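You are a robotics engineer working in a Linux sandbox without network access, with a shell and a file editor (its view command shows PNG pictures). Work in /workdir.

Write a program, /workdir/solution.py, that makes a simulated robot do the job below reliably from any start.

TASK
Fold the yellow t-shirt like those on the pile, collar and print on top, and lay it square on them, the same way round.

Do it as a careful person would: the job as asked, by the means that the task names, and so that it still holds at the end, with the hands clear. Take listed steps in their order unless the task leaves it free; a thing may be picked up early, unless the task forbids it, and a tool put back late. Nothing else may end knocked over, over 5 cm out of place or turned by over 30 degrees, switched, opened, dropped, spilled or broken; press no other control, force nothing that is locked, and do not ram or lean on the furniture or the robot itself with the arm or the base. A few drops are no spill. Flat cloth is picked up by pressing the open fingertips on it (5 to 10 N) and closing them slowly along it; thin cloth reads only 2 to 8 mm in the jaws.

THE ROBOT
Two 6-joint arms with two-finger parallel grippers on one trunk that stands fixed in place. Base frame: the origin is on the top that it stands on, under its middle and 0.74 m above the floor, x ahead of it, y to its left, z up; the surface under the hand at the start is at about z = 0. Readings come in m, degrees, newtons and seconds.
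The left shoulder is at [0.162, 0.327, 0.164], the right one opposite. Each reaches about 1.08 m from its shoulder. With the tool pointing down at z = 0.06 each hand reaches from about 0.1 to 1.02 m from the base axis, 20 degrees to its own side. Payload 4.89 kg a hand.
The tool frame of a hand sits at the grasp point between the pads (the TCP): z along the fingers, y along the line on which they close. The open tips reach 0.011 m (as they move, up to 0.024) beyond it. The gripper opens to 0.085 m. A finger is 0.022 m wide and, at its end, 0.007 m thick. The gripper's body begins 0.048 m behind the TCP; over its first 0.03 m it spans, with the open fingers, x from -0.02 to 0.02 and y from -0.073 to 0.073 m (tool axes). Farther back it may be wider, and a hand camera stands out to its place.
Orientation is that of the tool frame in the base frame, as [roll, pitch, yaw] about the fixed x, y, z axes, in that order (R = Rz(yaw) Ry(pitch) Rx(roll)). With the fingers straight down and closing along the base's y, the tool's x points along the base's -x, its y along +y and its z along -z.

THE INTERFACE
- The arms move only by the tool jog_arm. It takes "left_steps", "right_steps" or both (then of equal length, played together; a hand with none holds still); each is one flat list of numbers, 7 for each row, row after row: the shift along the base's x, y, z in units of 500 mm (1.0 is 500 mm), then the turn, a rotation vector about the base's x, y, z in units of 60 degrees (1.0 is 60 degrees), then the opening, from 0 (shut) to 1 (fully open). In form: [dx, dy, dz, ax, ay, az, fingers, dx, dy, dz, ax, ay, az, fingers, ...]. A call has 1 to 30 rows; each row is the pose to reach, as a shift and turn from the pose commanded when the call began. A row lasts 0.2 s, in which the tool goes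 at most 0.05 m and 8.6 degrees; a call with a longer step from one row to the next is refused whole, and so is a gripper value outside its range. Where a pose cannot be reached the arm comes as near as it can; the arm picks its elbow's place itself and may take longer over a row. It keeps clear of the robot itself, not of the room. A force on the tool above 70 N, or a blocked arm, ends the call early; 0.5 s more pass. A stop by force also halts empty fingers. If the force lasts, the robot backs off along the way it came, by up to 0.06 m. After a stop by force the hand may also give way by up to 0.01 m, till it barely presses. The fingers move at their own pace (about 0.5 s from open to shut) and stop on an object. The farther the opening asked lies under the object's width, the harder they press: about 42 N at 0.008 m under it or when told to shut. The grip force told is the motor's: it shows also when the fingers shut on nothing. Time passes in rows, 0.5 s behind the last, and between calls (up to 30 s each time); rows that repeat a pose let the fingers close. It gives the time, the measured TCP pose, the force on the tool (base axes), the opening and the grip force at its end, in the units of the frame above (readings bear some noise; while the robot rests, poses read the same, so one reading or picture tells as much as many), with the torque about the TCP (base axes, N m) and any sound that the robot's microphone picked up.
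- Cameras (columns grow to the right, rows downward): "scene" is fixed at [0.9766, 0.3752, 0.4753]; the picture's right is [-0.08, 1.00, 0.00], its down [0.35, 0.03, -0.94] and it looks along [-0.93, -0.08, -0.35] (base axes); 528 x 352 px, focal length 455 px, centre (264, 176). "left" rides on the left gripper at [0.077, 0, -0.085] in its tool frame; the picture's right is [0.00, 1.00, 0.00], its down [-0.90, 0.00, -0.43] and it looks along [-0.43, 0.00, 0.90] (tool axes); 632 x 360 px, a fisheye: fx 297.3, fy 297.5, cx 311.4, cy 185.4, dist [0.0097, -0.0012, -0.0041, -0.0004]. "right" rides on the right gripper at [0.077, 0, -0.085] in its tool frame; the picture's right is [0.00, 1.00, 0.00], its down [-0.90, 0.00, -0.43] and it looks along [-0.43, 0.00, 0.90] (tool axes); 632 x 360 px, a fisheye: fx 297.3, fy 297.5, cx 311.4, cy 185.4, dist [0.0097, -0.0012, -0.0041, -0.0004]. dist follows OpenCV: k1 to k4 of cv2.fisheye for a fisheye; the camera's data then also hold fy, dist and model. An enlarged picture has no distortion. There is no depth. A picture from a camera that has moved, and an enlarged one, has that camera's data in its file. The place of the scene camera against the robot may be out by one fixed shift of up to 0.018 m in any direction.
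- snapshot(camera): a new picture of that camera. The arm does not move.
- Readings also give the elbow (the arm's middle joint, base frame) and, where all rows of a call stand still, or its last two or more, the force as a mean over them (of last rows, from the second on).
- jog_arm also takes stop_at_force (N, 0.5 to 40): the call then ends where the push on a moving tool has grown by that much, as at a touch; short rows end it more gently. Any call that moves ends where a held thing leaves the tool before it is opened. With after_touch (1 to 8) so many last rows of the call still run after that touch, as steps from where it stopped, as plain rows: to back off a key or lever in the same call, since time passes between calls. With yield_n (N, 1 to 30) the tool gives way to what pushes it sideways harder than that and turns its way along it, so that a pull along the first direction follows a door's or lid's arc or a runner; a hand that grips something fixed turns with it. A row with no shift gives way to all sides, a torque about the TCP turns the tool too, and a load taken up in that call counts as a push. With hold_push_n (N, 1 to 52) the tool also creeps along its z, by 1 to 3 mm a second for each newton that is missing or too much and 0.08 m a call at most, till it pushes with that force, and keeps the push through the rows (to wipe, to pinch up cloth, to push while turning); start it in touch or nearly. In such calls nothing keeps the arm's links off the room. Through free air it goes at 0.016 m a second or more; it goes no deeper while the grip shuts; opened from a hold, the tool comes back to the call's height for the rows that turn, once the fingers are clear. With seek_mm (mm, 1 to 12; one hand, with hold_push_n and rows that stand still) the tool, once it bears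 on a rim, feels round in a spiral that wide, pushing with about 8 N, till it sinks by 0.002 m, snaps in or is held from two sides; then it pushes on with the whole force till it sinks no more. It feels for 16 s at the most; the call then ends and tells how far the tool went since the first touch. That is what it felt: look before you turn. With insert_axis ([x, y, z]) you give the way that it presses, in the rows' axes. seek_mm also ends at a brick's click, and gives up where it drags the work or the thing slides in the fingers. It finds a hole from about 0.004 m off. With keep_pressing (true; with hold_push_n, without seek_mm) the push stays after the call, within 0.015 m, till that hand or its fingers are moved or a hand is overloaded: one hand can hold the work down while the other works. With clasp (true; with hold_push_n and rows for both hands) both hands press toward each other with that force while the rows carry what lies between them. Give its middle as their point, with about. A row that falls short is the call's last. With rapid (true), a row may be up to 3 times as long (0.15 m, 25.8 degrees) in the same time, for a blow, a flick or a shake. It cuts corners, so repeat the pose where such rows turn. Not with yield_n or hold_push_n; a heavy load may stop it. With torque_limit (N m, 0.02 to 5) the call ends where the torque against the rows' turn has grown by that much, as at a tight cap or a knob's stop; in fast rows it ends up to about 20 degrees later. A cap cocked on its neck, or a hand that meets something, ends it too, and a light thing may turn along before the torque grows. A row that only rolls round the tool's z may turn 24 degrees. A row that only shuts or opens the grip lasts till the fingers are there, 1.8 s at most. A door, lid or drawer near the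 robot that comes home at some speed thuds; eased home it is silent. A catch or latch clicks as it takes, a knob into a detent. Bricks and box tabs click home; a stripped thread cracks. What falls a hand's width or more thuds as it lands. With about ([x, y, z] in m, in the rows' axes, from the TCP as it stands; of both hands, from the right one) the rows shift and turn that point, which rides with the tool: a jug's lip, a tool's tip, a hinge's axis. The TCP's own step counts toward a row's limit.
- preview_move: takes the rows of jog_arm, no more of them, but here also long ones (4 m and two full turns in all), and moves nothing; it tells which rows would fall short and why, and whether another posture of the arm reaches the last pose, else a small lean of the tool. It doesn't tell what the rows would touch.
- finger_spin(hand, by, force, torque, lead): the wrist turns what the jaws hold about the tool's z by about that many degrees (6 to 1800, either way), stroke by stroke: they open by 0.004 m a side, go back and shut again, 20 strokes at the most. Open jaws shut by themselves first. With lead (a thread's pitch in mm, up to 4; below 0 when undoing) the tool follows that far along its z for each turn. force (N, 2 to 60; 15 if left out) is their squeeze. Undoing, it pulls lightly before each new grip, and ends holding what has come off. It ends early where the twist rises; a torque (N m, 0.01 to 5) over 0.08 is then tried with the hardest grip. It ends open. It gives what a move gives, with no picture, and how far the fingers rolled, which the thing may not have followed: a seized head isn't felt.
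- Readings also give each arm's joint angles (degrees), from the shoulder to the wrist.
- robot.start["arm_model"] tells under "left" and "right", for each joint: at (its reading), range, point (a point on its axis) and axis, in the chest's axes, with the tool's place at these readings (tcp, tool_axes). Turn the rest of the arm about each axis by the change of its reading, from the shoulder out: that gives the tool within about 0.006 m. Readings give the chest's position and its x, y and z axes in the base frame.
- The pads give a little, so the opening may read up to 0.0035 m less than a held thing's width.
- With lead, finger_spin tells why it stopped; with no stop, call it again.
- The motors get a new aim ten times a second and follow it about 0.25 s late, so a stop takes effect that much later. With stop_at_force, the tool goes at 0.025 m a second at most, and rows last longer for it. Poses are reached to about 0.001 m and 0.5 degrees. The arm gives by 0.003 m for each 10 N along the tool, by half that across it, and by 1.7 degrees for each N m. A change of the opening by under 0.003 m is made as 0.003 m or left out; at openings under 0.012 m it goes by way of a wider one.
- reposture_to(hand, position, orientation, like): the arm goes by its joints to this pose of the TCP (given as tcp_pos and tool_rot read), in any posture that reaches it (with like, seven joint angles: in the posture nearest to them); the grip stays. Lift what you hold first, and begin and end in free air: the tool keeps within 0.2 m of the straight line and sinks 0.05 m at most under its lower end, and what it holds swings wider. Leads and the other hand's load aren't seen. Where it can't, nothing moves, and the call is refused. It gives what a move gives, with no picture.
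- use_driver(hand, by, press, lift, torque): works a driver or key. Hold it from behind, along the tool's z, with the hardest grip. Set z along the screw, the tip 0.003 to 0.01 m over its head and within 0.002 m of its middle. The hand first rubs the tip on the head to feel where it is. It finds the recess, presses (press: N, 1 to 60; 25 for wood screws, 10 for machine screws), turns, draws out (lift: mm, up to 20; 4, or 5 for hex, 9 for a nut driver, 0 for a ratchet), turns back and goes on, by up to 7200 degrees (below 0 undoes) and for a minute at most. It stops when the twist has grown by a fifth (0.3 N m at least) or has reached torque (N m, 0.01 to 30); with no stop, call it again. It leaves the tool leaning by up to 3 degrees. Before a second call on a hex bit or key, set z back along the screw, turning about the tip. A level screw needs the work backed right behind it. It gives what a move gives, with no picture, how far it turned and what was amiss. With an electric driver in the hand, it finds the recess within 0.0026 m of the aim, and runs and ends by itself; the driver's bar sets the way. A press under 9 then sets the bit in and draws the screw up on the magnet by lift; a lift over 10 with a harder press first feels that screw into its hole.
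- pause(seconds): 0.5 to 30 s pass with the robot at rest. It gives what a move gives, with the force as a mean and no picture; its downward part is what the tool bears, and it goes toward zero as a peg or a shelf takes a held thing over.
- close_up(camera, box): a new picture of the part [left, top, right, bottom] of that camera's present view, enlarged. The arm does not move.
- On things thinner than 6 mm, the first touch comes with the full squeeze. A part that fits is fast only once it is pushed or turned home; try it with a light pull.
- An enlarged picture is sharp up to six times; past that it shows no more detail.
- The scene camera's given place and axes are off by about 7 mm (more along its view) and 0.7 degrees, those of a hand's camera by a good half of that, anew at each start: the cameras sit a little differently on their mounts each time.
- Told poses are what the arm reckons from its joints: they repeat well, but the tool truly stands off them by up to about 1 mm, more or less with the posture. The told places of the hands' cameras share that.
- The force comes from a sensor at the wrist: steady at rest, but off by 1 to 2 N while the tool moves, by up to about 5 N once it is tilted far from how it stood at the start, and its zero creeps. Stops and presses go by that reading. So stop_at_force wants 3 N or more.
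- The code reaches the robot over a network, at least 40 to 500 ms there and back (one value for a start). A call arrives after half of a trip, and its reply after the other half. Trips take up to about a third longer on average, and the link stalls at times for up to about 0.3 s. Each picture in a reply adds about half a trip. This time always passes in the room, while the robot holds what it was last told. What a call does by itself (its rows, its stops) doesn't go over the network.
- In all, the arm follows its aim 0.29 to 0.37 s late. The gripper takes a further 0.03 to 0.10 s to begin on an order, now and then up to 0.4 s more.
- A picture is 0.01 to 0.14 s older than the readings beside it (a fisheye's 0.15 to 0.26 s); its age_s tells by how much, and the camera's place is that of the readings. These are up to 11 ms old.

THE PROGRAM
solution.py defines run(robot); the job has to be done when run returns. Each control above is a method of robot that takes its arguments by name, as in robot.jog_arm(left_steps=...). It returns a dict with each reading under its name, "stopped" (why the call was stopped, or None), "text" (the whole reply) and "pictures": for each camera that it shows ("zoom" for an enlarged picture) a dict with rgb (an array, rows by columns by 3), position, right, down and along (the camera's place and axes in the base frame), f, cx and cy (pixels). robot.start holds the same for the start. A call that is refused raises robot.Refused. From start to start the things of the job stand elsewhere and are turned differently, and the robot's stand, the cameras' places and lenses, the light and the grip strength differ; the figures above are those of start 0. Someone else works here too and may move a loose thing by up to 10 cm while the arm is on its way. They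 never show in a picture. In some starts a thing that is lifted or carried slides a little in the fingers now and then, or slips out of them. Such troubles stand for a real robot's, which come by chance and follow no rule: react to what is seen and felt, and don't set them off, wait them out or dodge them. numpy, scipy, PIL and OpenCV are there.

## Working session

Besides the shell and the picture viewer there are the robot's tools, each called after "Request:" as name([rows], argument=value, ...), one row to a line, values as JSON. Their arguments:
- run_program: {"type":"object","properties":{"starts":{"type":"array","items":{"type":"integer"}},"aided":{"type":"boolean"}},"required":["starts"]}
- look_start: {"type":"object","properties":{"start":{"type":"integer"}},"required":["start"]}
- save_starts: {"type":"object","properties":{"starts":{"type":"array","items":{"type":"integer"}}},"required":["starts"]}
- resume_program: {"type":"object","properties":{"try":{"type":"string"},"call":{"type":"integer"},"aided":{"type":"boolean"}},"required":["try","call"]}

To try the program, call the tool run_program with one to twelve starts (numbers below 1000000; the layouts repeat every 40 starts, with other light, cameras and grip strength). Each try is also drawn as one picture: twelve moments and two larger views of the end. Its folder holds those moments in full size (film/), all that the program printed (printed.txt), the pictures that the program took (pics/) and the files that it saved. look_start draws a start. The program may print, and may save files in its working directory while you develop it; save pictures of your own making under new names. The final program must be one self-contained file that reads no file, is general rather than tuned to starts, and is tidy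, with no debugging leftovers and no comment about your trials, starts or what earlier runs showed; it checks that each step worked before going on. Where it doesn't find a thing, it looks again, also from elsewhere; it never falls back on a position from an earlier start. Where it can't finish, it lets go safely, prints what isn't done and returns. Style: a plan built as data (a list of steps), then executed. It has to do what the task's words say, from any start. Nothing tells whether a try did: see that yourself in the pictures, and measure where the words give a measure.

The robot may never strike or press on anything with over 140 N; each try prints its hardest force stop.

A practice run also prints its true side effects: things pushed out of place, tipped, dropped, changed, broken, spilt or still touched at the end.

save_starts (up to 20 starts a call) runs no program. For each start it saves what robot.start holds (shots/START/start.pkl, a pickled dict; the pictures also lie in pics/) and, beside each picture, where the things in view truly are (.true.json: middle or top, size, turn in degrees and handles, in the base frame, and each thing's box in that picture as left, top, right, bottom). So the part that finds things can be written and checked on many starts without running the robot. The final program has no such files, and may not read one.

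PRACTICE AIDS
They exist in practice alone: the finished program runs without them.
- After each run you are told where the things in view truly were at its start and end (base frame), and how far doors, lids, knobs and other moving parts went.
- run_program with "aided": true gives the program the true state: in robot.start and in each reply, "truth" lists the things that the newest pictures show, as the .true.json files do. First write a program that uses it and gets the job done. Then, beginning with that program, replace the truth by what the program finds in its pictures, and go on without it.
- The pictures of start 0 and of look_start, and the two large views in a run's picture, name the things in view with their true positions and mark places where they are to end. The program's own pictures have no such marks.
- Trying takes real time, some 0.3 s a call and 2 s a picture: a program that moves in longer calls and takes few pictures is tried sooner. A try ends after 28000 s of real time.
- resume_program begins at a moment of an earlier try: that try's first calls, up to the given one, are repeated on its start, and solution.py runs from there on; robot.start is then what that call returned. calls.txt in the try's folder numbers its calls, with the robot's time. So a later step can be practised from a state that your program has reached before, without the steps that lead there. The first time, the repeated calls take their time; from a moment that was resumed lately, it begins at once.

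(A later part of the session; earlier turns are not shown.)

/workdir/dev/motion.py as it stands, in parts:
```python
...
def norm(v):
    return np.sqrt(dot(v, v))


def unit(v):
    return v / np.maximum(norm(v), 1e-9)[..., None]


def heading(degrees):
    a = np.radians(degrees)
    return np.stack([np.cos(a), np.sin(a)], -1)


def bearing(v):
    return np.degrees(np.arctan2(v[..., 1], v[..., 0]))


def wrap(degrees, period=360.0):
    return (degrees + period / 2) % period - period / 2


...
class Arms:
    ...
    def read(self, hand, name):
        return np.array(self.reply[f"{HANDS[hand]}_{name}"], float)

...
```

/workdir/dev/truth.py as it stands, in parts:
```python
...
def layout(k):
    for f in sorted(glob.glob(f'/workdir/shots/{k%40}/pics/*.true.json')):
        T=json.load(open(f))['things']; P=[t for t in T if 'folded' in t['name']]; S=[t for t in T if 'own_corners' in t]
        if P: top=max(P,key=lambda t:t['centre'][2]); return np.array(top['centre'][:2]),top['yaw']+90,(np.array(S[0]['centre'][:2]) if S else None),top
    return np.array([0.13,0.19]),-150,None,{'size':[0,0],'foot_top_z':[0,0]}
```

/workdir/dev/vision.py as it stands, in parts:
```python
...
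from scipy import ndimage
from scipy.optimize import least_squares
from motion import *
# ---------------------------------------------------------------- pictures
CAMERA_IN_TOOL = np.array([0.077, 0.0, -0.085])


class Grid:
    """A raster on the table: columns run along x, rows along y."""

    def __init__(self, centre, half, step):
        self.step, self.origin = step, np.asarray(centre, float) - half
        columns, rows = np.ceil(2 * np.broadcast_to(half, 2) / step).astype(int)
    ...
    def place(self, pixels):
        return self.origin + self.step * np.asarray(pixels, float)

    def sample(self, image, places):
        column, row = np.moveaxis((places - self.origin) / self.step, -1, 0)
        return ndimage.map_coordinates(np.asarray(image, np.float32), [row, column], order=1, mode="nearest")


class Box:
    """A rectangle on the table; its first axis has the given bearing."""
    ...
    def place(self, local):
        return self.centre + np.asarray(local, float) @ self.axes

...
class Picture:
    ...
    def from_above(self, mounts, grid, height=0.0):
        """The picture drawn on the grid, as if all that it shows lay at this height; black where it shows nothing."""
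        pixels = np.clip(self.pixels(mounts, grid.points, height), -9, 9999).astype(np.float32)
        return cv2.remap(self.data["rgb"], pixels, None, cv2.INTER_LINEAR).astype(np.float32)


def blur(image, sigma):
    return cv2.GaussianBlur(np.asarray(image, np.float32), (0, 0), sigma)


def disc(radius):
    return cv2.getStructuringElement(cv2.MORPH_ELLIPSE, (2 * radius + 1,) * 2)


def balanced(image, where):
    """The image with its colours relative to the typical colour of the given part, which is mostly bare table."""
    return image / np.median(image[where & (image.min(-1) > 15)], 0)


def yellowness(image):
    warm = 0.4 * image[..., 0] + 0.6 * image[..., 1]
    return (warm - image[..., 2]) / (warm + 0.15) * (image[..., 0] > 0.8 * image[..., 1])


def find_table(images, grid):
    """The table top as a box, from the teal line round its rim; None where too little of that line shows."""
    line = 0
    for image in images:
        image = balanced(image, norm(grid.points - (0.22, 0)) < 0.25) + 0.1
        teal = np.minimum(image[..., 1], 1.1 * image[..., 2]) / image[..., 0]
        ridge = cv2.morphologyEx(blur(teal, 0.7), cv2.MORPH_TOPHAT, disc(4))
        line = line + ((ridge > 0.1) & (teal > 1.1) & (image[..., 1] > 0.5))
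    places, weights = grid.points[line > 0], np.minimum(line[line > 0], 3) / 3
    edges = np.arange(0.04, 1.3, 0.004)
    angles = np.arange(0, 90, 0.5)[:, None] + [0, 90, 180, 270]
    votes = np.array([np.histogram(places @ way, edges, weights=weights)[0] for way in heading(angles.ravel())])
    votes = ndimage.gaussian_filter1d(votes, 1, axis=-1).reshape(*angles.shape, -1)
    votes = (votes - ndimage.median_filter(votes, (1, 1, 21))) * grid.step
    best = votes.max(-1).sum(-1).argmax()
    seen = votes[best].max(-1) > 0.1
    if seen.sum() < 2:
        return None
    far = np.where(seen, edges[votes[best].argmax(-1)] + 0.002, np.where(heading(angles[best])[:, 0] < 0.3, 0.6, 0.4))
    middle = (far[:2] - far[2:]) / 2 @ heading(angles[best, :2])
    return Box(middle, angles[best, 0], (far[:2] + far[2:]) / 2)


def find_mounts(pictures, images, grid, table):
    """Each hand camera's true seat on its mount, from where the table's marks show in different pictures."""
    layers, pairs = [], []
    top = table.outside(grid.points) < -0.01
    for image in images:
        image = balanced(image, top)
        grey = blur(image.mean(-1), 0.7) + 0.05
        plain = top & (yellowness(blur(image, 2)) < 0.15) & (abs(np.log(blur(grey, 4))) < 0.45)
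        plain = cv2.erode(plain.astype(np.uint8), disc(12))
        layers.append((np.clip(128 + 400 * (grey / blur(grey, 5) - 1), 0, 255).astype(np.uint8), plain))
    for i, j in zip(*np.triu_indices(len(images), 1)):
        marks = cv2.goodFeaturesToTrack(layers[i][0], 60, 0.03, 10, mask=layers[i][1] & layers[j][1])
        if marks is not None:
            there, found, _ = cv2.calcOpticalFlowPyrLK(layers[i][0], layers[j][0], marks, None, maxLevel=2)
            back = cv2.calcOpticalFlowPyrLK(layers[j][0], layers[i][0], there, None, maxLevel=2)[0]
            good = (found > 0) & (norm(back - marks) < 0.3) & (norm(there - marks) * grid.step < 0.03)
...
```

View /workdir/dev/v.png

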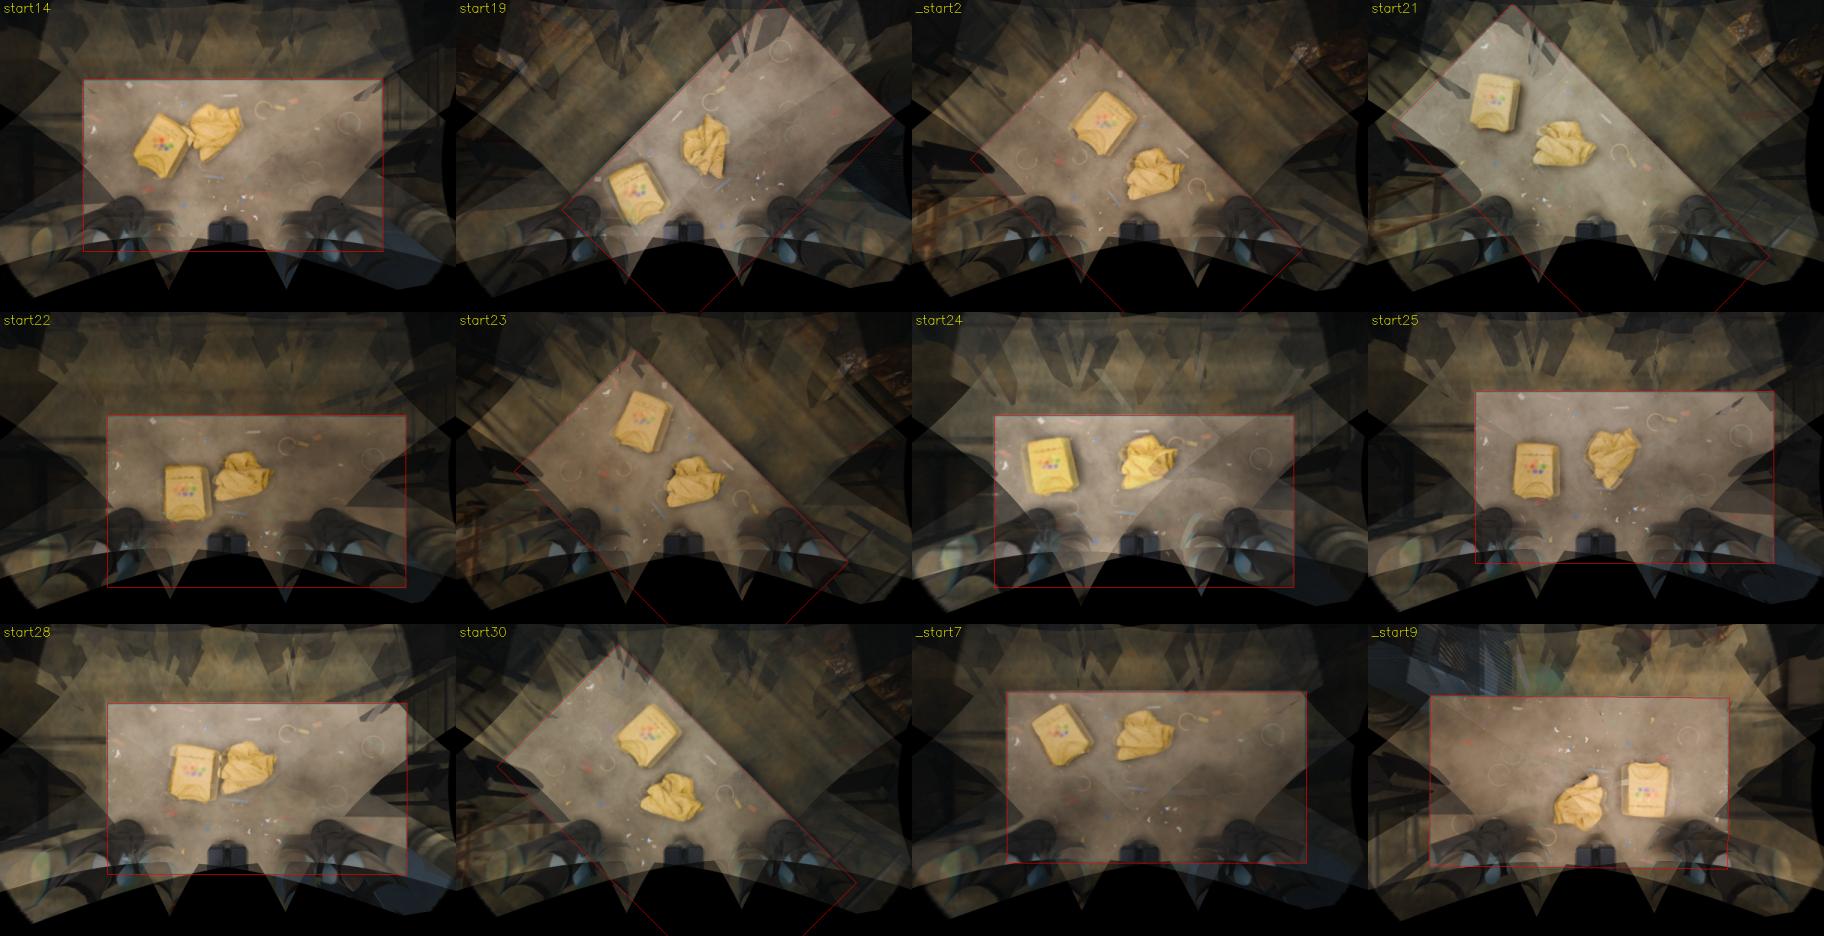

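```bash
cd /workdir/dev; cat > t6.py <<'E'
from vision import *
import pickle,glob,time
np.set_printoptions(precision=2,suppress=True,linewidth=160)
out=[]
for k in (2,21,25,9,7,30):
    d=f'/workdir/runs/021_start{k}'; P,T=pickle.load(open(d+'/survey.pkl','rb')); M,tb=pickle.load(open(d+'/cal.pkl','rb')); P=[Picture(p,i%2) for i,p in enumerate(P)]
    t=max([t for t in T if 'folded' in t['name']],key=lambda t:t['centre'][2]); B=Box(t['centre'][:2],t['yaw']+90,(0.1145,0.0945))
    G=Grid((0,0),0.15,0.001); G.points=B.place(G.points)
    im=P[4 if k!=9 else 5].from_above(M,G,0.042); cl=np.median(im[100:200,100:200].reshape(-1,3),0)
    r=im/cl; out.append(np.clip(r*150,0,255))
    cv2.rectangle(out[-1],(150-114,150-94),(150+114,150+94),(255,0,0),1); 
cv2.imwrite('v.png',cv2.resize(np.vstack([np.hstack(out[:3]),np.hstack(out[3:])])[...,::-1],None,fx=1.6,fy=1.6))
r=out[0]/150
for n,s in (('blue',r[...,2]-r[...,0]),('green',r[...,1]-r[...,0]),('red',r[...,0]-r[...,1]),('purple',r[...,2]+r[...,0]-2*r[...,1])):
    s=blur(s,3)[110:190,100:200]; i,j=np.unravel_index(s.argmax(),s.shape); print(n,j-50,i-40,r[i+110,j+100])
E
python3 t6.py
```

```text
Traceback (most recent call last):
  File "/workdir/dev/t6.py", line 7, in <module>
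    t=max([t for t in T if 'folded' in t['name']],key=lambda t:t['centre'][2]); B=Box(t['centre'][:2],t['yaw']+90,(0.1145,0.0945))
ValueError: max() iterable argument is empty
```

View /workdir/dev/v.png

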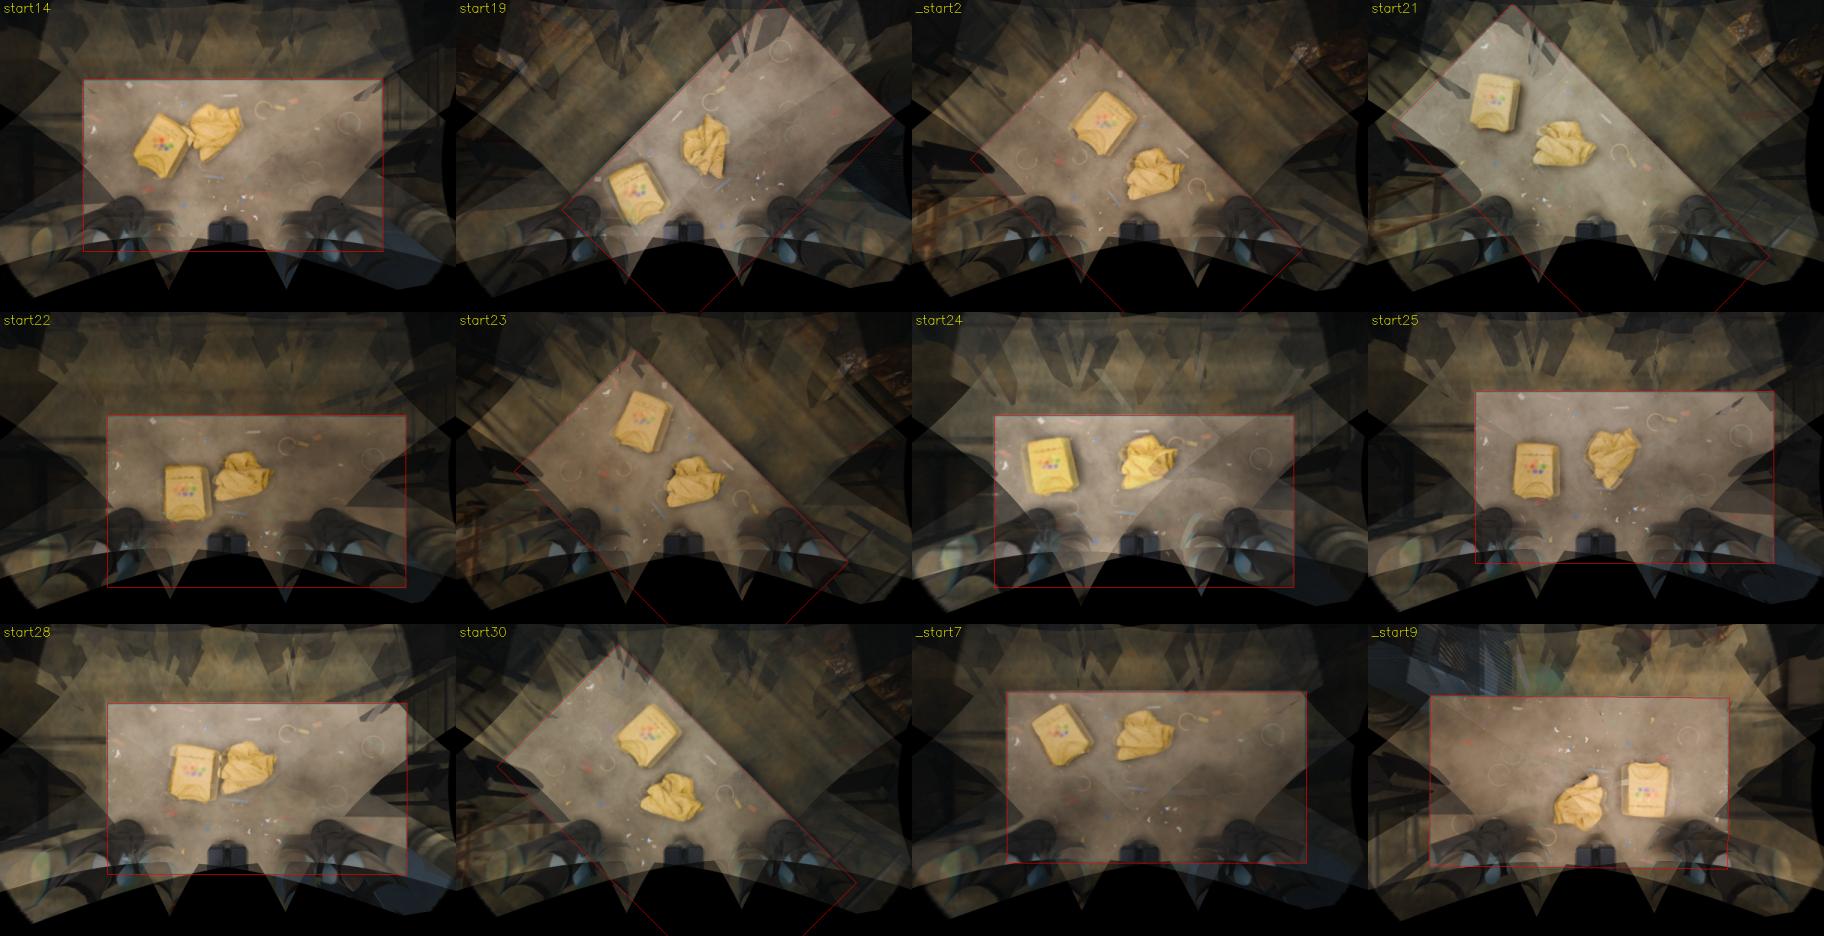

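```bash
cd /workdir/dev; rm v.png; sed -i "s/t=max(\[t for t in T if 'folded' in t\['name'\]\],key=lambda t:t\['centre'\]\[2\]);/import truth; t=truth.layout(k)[3];/; s/(2,21,25,9,7,30)/(2,21,23,9,7,30)/" t6.py; python3 t6.py
```

```text
blue -1 11 [0.45 0.71 1.7 ]
green -20 22 [0.51 0.98 0.67]
red -19 -21 [1.08 0.58 0.63]
purple 0 -10 [0.75 0.6  1.5 ][ WARN:0@0.422] global loadsave.cpp:1063 imwrite_ Unsupported depth image for selected encoder is fallbacked to CV_8U.
```

View /workdir/dev/v.png

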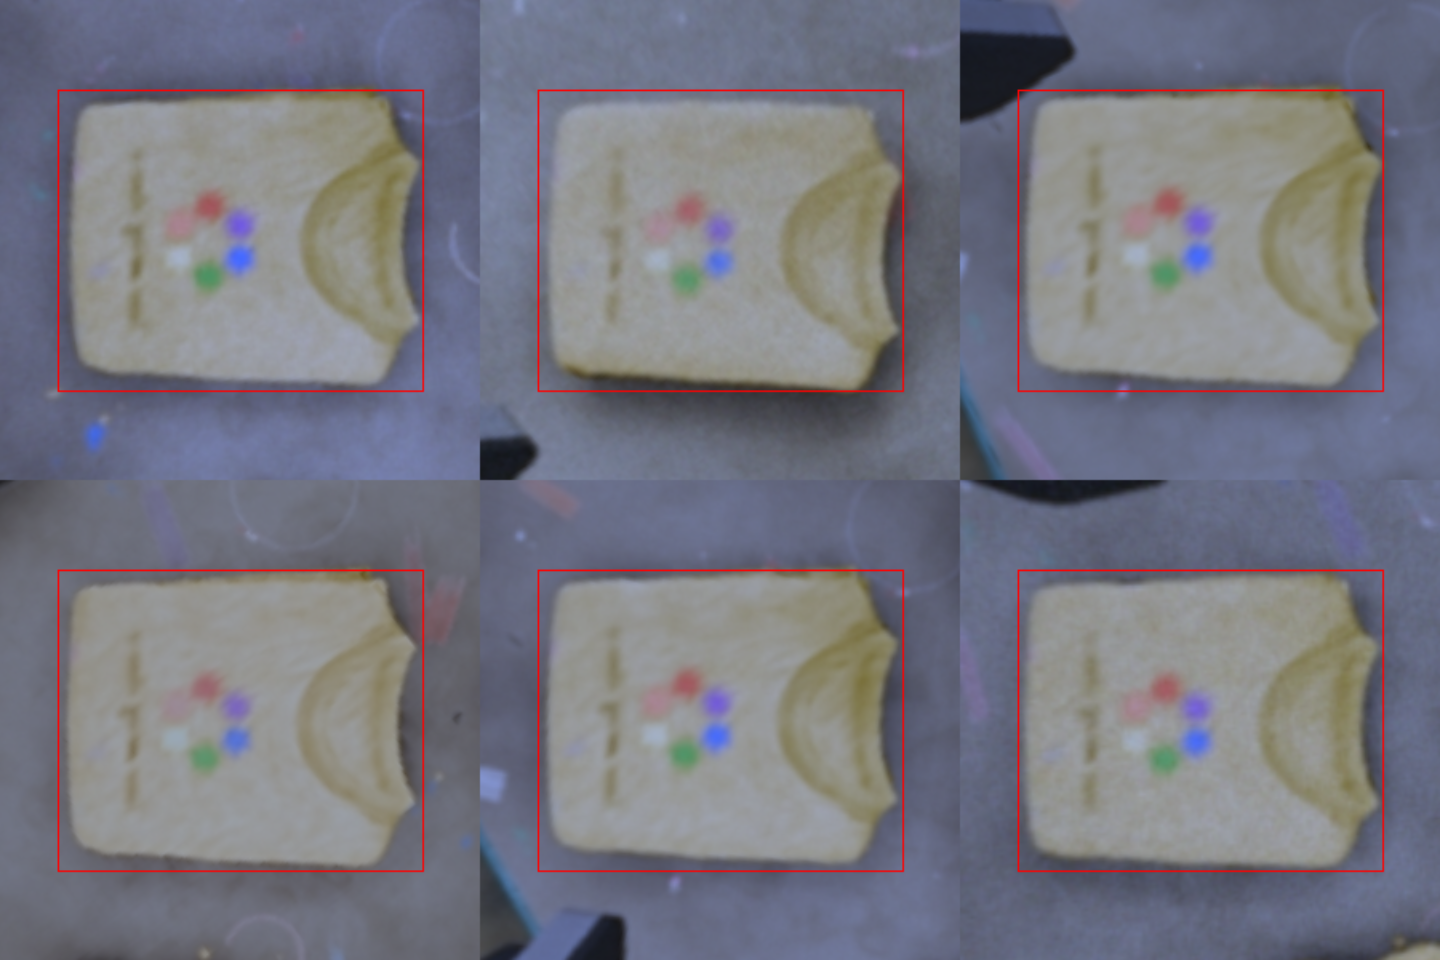

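```bash
cd /workdir/dev; python3 - <<'E'
s=open('vision.py').read()
s=s.replace('''    """The image with its colours relative to the typical colour of the given part, which is mostly bare table."""
    return image / np.median(image[where & (image.min(-1) > 15)], 0)
''','''    """The image with its colours relative to that of the bare table, the less yellow half of the given part."""
    colours = image[where & (image.min(-1) > 15)]
    warmth = colours[:, 1] / colours[:, 2]
    return image / np.median(colours[warmth <= np.median(warmth)], 0)
''')
s=s.replace("from scipy.optimize import least_squares","from scipy.optimize import least_squares, minimize")
s=s.replace('''CAMERA_IN_TOOL = np.array([0.077, 0.0, -0.085])
''','''CAMERA_IN_TOOL = np.array([0.077, 0.0, -0.085])
# The blue, purple, green and red dot of the print: place (toward the collar, to its left) and tint against the cloth.
PRINT_DOTS = 0.0215 * heading(np.array([30.0, -30.0, 90.0, -90.0]))
PRINT_TINTS = unit(np.array([[-0.46, 0.87], [0.22, 0.92], [-0.65, -0.38], [0.62, 0.08]]))
PRINT_BEHIND_MIDDLE = 0.020
PILE_HALF = np.array([0.112, 0.091])
PILE_TOP = 0.042
''')
s+='''

def tints(image, grid):
    """How much each spot stands out from its surroundings in the tint of each dot of the print."""
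    logs = np.log(image + 0.1)
    chroma = np.stack([logs[..., 0] - logs[..., 1], logs[..., 2] - logs[..., 1]], -1)
    return np.moveaxis((blur(chroma, 0.003 / grid.step) - blur(chroma, 0.016 / grid.step)) @ PRINT_TINTS.T, -1, 0)


def find_prints(image, grid, where):
    """The prints that show, each as the box that a folded shirt with this print would fill."""
    maps = tints(image, grid)

    def strengths(centre, angle):
        dots = centre[..., None, :] + PRINT_DOTS @ np.stack([heading(angle), heading(angle + 90)], -2)
        return np.stack([grid.sample(maps[k], np.atleast_2d(dots[..., k, :])) for k in range(4)], -1)

    blue = maps[0] * where
    peaks = (blue == ndimage.maximum_filter(blue, int(0.03 / grid.step))) & (blue > 0.1)
    angles, found = np.arange(0, 360, 10.0), []
    for spot in grid.points[peaks][np.argsort(-blue[peaks])[:25]]:
        centres = spot - 0.0215 * heading(angles + 30)
        weakest = strengths(centres, angles).min(-1)
        if weakest.max() > 0.04:
            start = np.append(centres[weakest.argmax()] * 1000, angles[weakest.argmax()])
            fit = minimize(lambda v: -strengths(v[:2] / 1000, v[2]).sum(), start, method="Nelder-Mead",
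                           options={"initial_simplex": start + 3 * np.eye(4, 3), "xatol": 0.1}).x
            if strengths(fit[:2] / 1000, fit[2]).min() > 0.06:
                found.append(Box(fit[:2] / 1000 + PRINT_BEHIND_MIDDLE * heading(fit[2]), wrap(fit[2]), PILE_HALF))
    return found


def cloth_mask(image, grid, where):
    """Where yellow cloth shows, its print included."""
    yellow = yellowness(blur(image, 0.8))
    sure = where & (yellow > 0.17)
    if not sure.any():
        return sure
    mask = where & (yellow > max(0.55 * np.median(yellow[sure]), 0.13))
    mask = cv2.morphologyEx(mask.astype(np.uint8), cv2.MORPH_OPEN, disc(max(round(0.003 / grid.step), 1)))
    return ndimage.binary_fill_holes(mask)


def find_pile(image, grid, table):
    """The top shirt of the pile: a print in the midst of a patch of cloth of a folded shirt's size."""
    top = table.outside(grid.points) < 0
    image = balanced(image, top)
    cloth, best, best_fit = cloth_mask(image, grid, top), None, 0.5
    for box in find_prints(image, grid, cloth):
        outside = box.outside(grid.points)
        filled, ringed = cloth[outside < -0.02].mean(), cloth[abs(outside - 0.03) < 0.01].mean()
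        if filled > 0.95 and 1 - ringed > best_fit:
            best, best_fit = box, 1 - ringed
    return best


class Cloth:
    """The loose shirt as seen from above: its mask, and its outline in even steps, counter-clockwise."""
    STEP = 0.002

    def __init__(self, image, grid, mask):
        self.image, self.grid, self.mask = image, grid, mask
        self.area, self.centre = mask.sum() * grid.step ** 2, grid.points[mask].mean(0)
        rim = max(cv2.findContours(mask.astype(np.uint8), cv2.RETR_EXTERNAL, cv2.CHAIN_APPROX_NONE)[0], key=len)
        rim = rim if cv2.contourArea(rim, oriented=True) > 0 else rim[::-1]
        rim = ndimage.gaussian_filter1d(grid.place(rim[:, 0]), 2, axis=0, mode="wrap")
        run = np.cumsum(norm(rim - np.roll(rim, 1, 0)))
        even = np.arange(0, run[-1], self.STEP)
        self.outline = np.stack([np.interp(even, run, rim[:, k], period=run[-1]) for k in (0, 1)], -1)

    def corners(self):
        """The outline's convex corners: their indices, and the bearings in which they point."""
        ahead, behind = (unit(np.roll(self.outline, n, 0) - self.outline) for n in (-15, 15))
        turn = wrap(bearing(ahead) - bearing(-behind))
        index = np.flatnonzero((turn == ndimage.maximum_filter1d(turn, 25, mode="wrap")) & (turn > 30))
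        return index, bearing(-behind[index]) + turn[index] / 2 - 90


def find_cloth(image, grid, table, hidden):
    """The largest patch of yellow cloth on the table, apart from the hidden places; None if there is none."""
    outside = table.outside(grid.points)
    image = balanced(image, outside < 0)
    labels, count = ndimage.label(cloth_mask(image, grid, (outside < 0.03) & ~hidden))
    sizes = np.bincount(labels[outside < 0], minlength=count + 2)[1:]
    return Cloth(image, grid, labels == sizes.argmax() + 1) if sizes.max() * grid.step ** 2 > 0.008 else None
'''
open('vision.py','w').write(s)
E
cat > t7.py <<'E'
from vision import *
import pickle,glob,time,truth
np.set_printoptions(precision=3,suppress=True,linewidth=160)
G=Grid((0.3,0),np.array([0.65,0.95]),0.0025)
for d in sorted(glob.glob('/workdir/runs/021_*')):
    k=int(d.split('start')[1]); P,T=pickle.load(open(d+'/survey.pkl','rb')); P=[Picture(p,i%2) for i,p in enumerate(P)]; M,tb=pickle.load(open(d+'/cal.pkl','rb')); t=time.time()
    p,c,_,_=truth.layout(k); r=[]
    for q in P:
        b=find_pile(q.from_above(M,G,PILE_TOP),G,tb); r.append(None if b is None else (np.round((b.centre-p)*1000).astype(int).tolist(),int(wrap(b.angle-c))))
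    print(k,r,round(time.time()-t,1))
E
python3 t7.py
```

```text
14 [([-2, -3], 0), ([-1, -9], -1), ([1, -3], 0), None, ([0, -3], 2), None] 1.9
19 [([24, -6], -2), ([24, -13], -2), None, None, None, ([24, -13], -2)] 1.5
2 [([-2, 0], 0), None, ([-2, 0], 0), ([0, -8], 1), ([-1, 0], 2), None] 1.8
21 [None, None, None, None, ([-1, -3], 0), None] 1.2
22 [([66, -21], -26), ([68, -27], -27), ([70, -21], -24), None, ([69, -21], -27), None] 3.1
23 [([-1, -1], 0), ([0, -6], 0), ([0, -1], 0), ([0, -8], 1), ([0, 0], 3), None] 2.4
24 [([174, 163], -20), ([177, 158], -19), ([177, 163], -19), None, ([177, 163], -19), None] 1.2
25 [([157, 52], -32), ([157, 46], -30), ([157, 52], -30), None, None, None] 1.3
28 [([0, 0], 2), ([3, -6], 1), None, None, None, None] 1.0
30 [([-3, -5], 0), ([-1, -10], 0), ([-1, -2], 0), ([-1, -10], 0), ([-1, -3], 0), ([0, -10], 0)] 1.3
7 [([-1, 0], 1), ([0, -5], 2), ([1, 0], 0), None, ([1, 2], 0), None] 1.1
9 [None, None, None, None, None, ([-1, 1], 0)] 0.8
```

```bash
cd /workdir/dev; cat > t8.py <<'E'
from vision import *
import pickle,truth
np.set_printoptions(precision=2,suppress=True,linewidth=160)
G=Grid((0.3,0),np.array([0.65,0.95]),0.0025); out=[]
for k in (21,9,28,2):
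    d=f'/workdir/runs/021_start{k}'; P,T=pickle.load(open(d+'/survey.pkl','rb')); P=[Picture(p,i%2) for i,p in enumerate(P)]; M,tb=pickle.load(open(d+'/cal.pkl','rb'))
    p,c,_,_=truth.layout(k); B=Box(p,c,PILE_HALF); row=[]
    for q in P:
        top=tb.outside(G.points)<0; im=balanced(q.from_above(M,G,0.036),top); m=tints(im,G); cl=cloth_mask(im,G,top); o=B.outside(G.points)
        print(k,np.array([m[i][o<-0.04].max() for i in range(4)]),cl[o<-0.02].mean().round(2),cl[abs(o-0.03)<0.01].mean().round(2),np.median(yellowness(im)[o<0]).round(2),len(find_prints(im,G,cl)))
        i,j=((p-G.origin)/G.step).astype(int); row.append(np.vstack([np.clip(im*90,0,255)[j-60:j+60,i-60:i+60]]))
    out.append(np.hstack(row))
cv2.imwrite('v.png',cv2.resize(np.vstack(out)[...,::-1].astype(np.uint8),None,fx=1.6,fy=1.6))
E
python3 t8.py
```

```text
21 [0.43 0.4  0.36 0.29] 0.79 0.0 0.17 1
21 [0.29 0.27 0.26 0.22] 0.59 0.0 0.15 1
21 [0.42 0.35 0.37 0.28] 0.57 0.0 0.13 0
21 [0.22 0.2  0.22 0.18] 0.05 0.01 0.05 0
21 [0.47 0.41 0.39 0.3 ] 1.0 0.0 0.18 1
21 [0. 0. 0. 0.] 0.0 0.04 0.0 0
9 [0.35 0.3  0.31 0.24] 0.34 0.0 0.12 0
9 [0.43 0.37 0.34 0.24] 0.36 0.0 0.11 0
9 [0.07 0.06 0.03 0.02] 0.08 0.0 0.0 0
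9 [0.43 0.39 0.36 0.24] 0.43 0.0 0.13 0
9 [0.32 0.28 0.32 0.24] 0.04 0.0 0.04 0
9 [0.45 0.38 0.38 0.26] 1.0 0.0 0.17 1
28 [0.41 0.36 0.33 0.27] 0.99 0.18 0.16 1
28 [0.37 0.34 0.31 0.26] 1.0 0.1 0.16 1
28 [0.4  0.35 0.3  0.22] 0.67 0.18 0.14 0
28 [0.36 0.31 0.3  0.24] 0.63 0.07 0.13 1
28 [0.6  0.51 0.45 0.39] 1.0 1.0 0.39 1
28 [0.19 0.15 0.07 0.05] 0.4 0.11 0.04 0
2 [0.49 0.43 0.41 0.31] 1.0 0.0 0.18 1
2 [0.43 0.38 0.37 0.28] 0.65 0.0 0.14 1
2 [0.51 0.45 0.41 0.33] 0.96 0.0 0.17 1
2 [0.46 0.4  0.39 0.3 ] 1.0 0.0 0.18 1
2 [0.66 0.57 0.52 0.4 ] 1.0 0.0 0.31 1
2 [0.6  0.54 0.51 0.38] 0.78 0.46 0.36 1
```

View /workdir/dev/v.png

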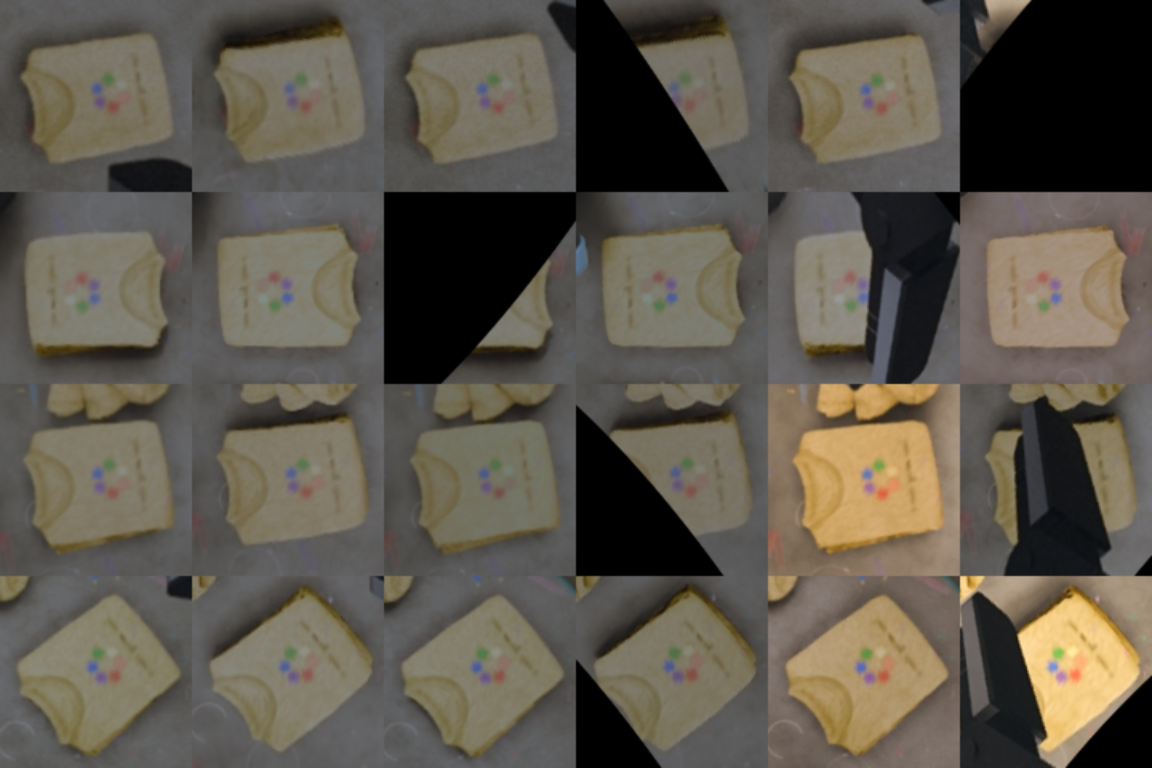

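```bash
cd /workdir/dev; python3 - <<'E'
s=open('vision.py').read()
a=s.index('def balanced'); b=s.index('def find_table')
s=s[:a]+'''def yellowness(image):
    return (0.4 * image[..., 0] + 0.6 * image[..., 1] - image[..., 2]) * (image[..., 0] > 0.8 * image[..., 1])


def balanced(image, where):
    """The image with its colours relative to that of the bare table, which fills much of the given part."""
    colours = image[where & (image.min(-1) > 10)][::7]
    colours = colours[colours[:, 2] > 0.55 * np.percentile(colours[:, 2], 85)]
    warmth = colours[:, 1] / colours[:, 2]
    return image / np.median(colours[abs(warmth / np.percentile(warmth, 30) - 1) < 0.04], 0)


'''+s[b:]
s=s.replace("sure = where & (yellow > 0.17)","sure = where & (yellow > 0.15)").replace("max(0.55 * np.median(yellow[sure]), 0.13)","max(0.42 * np.median(yellow[sure]), 0.1)")
s=s.replace("(yellowness(blur(image, 2)) < 0.15)","(yellowness(blur(image, 2)) < 0.12)").replace("PILE_TOP = 0.042","PILE_TOP = 0.038")
open('vision.py','w').write(s)
E
python3 t7.py; cat > t8.py <<'E'
from vision import *
import pickle,truth
G=Grid((0.3,0),np.array([0.4,0.6]),0.0025); out=[]
for k in (21,9,28,2,23):
    d=f'/workdir/runs/021_start{k}'; P,T=pickle.load(open(d+'/survey.pkl','rb')); P=[Picture(p,i%2) for i,p in enumerate(P)]; M,tb=pickle.load(open(d+'/cal.pkl','rb')); row=[]
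    for q in P[::2]+P[5:]:
        top=tb.outside(G.points)<0; im=balanced(q.from_above(M,G,0.02),top); cl=cloth_mask(im,G,tb.outside(G.points)<0.03)
        v=np.clip(yellowness(im)*400+60,0,255).astype(np.uint8); v=np.dstack([v]*3); cv2.drawContours(v,cv2.findContours(cl.astype(np.uint8),0,1)[0],-1,(0,0,255),1); row.append(v.transpose(1,0,2)[::-1,::-1])
    out.append(np.hstack(row))
cv2.imwrite('v.png',cv2.resize(np.vstack(out),None,fx=0.75,fy=0.75,interpolation=cv2.INTER_AREA))
E
python3 t8.py
```

```text
14 [([-2, -3], 0), ([-1, -6], 0), ([1, -3], 0), None, ([0, -2], 1), None] 1.1
19 [([22, -6], -2), ([22, -10], -2), None, None, ([23, -6], -5), ([22, -9], -2)] 1.2
2 [([-1, -2], 2), ([0, -5], 1), ([-1, 0], -1), ([0, -5], 1), ([0, 0], 1), None] 1.4
21 [([0, -4], 1), ([0, -6], 1), ([2, -3], 0), None, ([0, -1], 1), None] 1.1
22 [([66, -22], -28), ([67, -24], -27), ([69, -22], -27), None, ([68, -22], -27), None] 1.2
23 [([0, -1], 0), ([1, -3], 1), ([1, -3], 2), ([1, -5], 1), ([2, 0], 0), None] 1.1
24 [([174, 163], -20), ([177, 160], -19), ([177, 163], -19), None, ([177, 163], -19), None] 1.1
25 [([157, 52], -32), ([157, 49], -32), ([157, 52], -32), None, ([157, 51], -30), None] 1.1
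28 [([0, 0], 2), ([3, -4], 1), ([3, -1], 2), None, ([3, 0], 1), None] 1.1
30 [([-3, -6], 1), ([0, -7], 0), ([-1, -3], 0), ([0, -8], 0), ([0, -3], 1), ([1, -8], 0)] 1.2
7 [([0, 2], 0), ([1, -2], 0), ([3, 0], 0), None, ([2, 2], 0), None] 1.0
9 [([-4, 5], 0), ([-4, 1], 0), None, ([-3, 1], 0), None, ([-3, 2], 1)] 1.2
```

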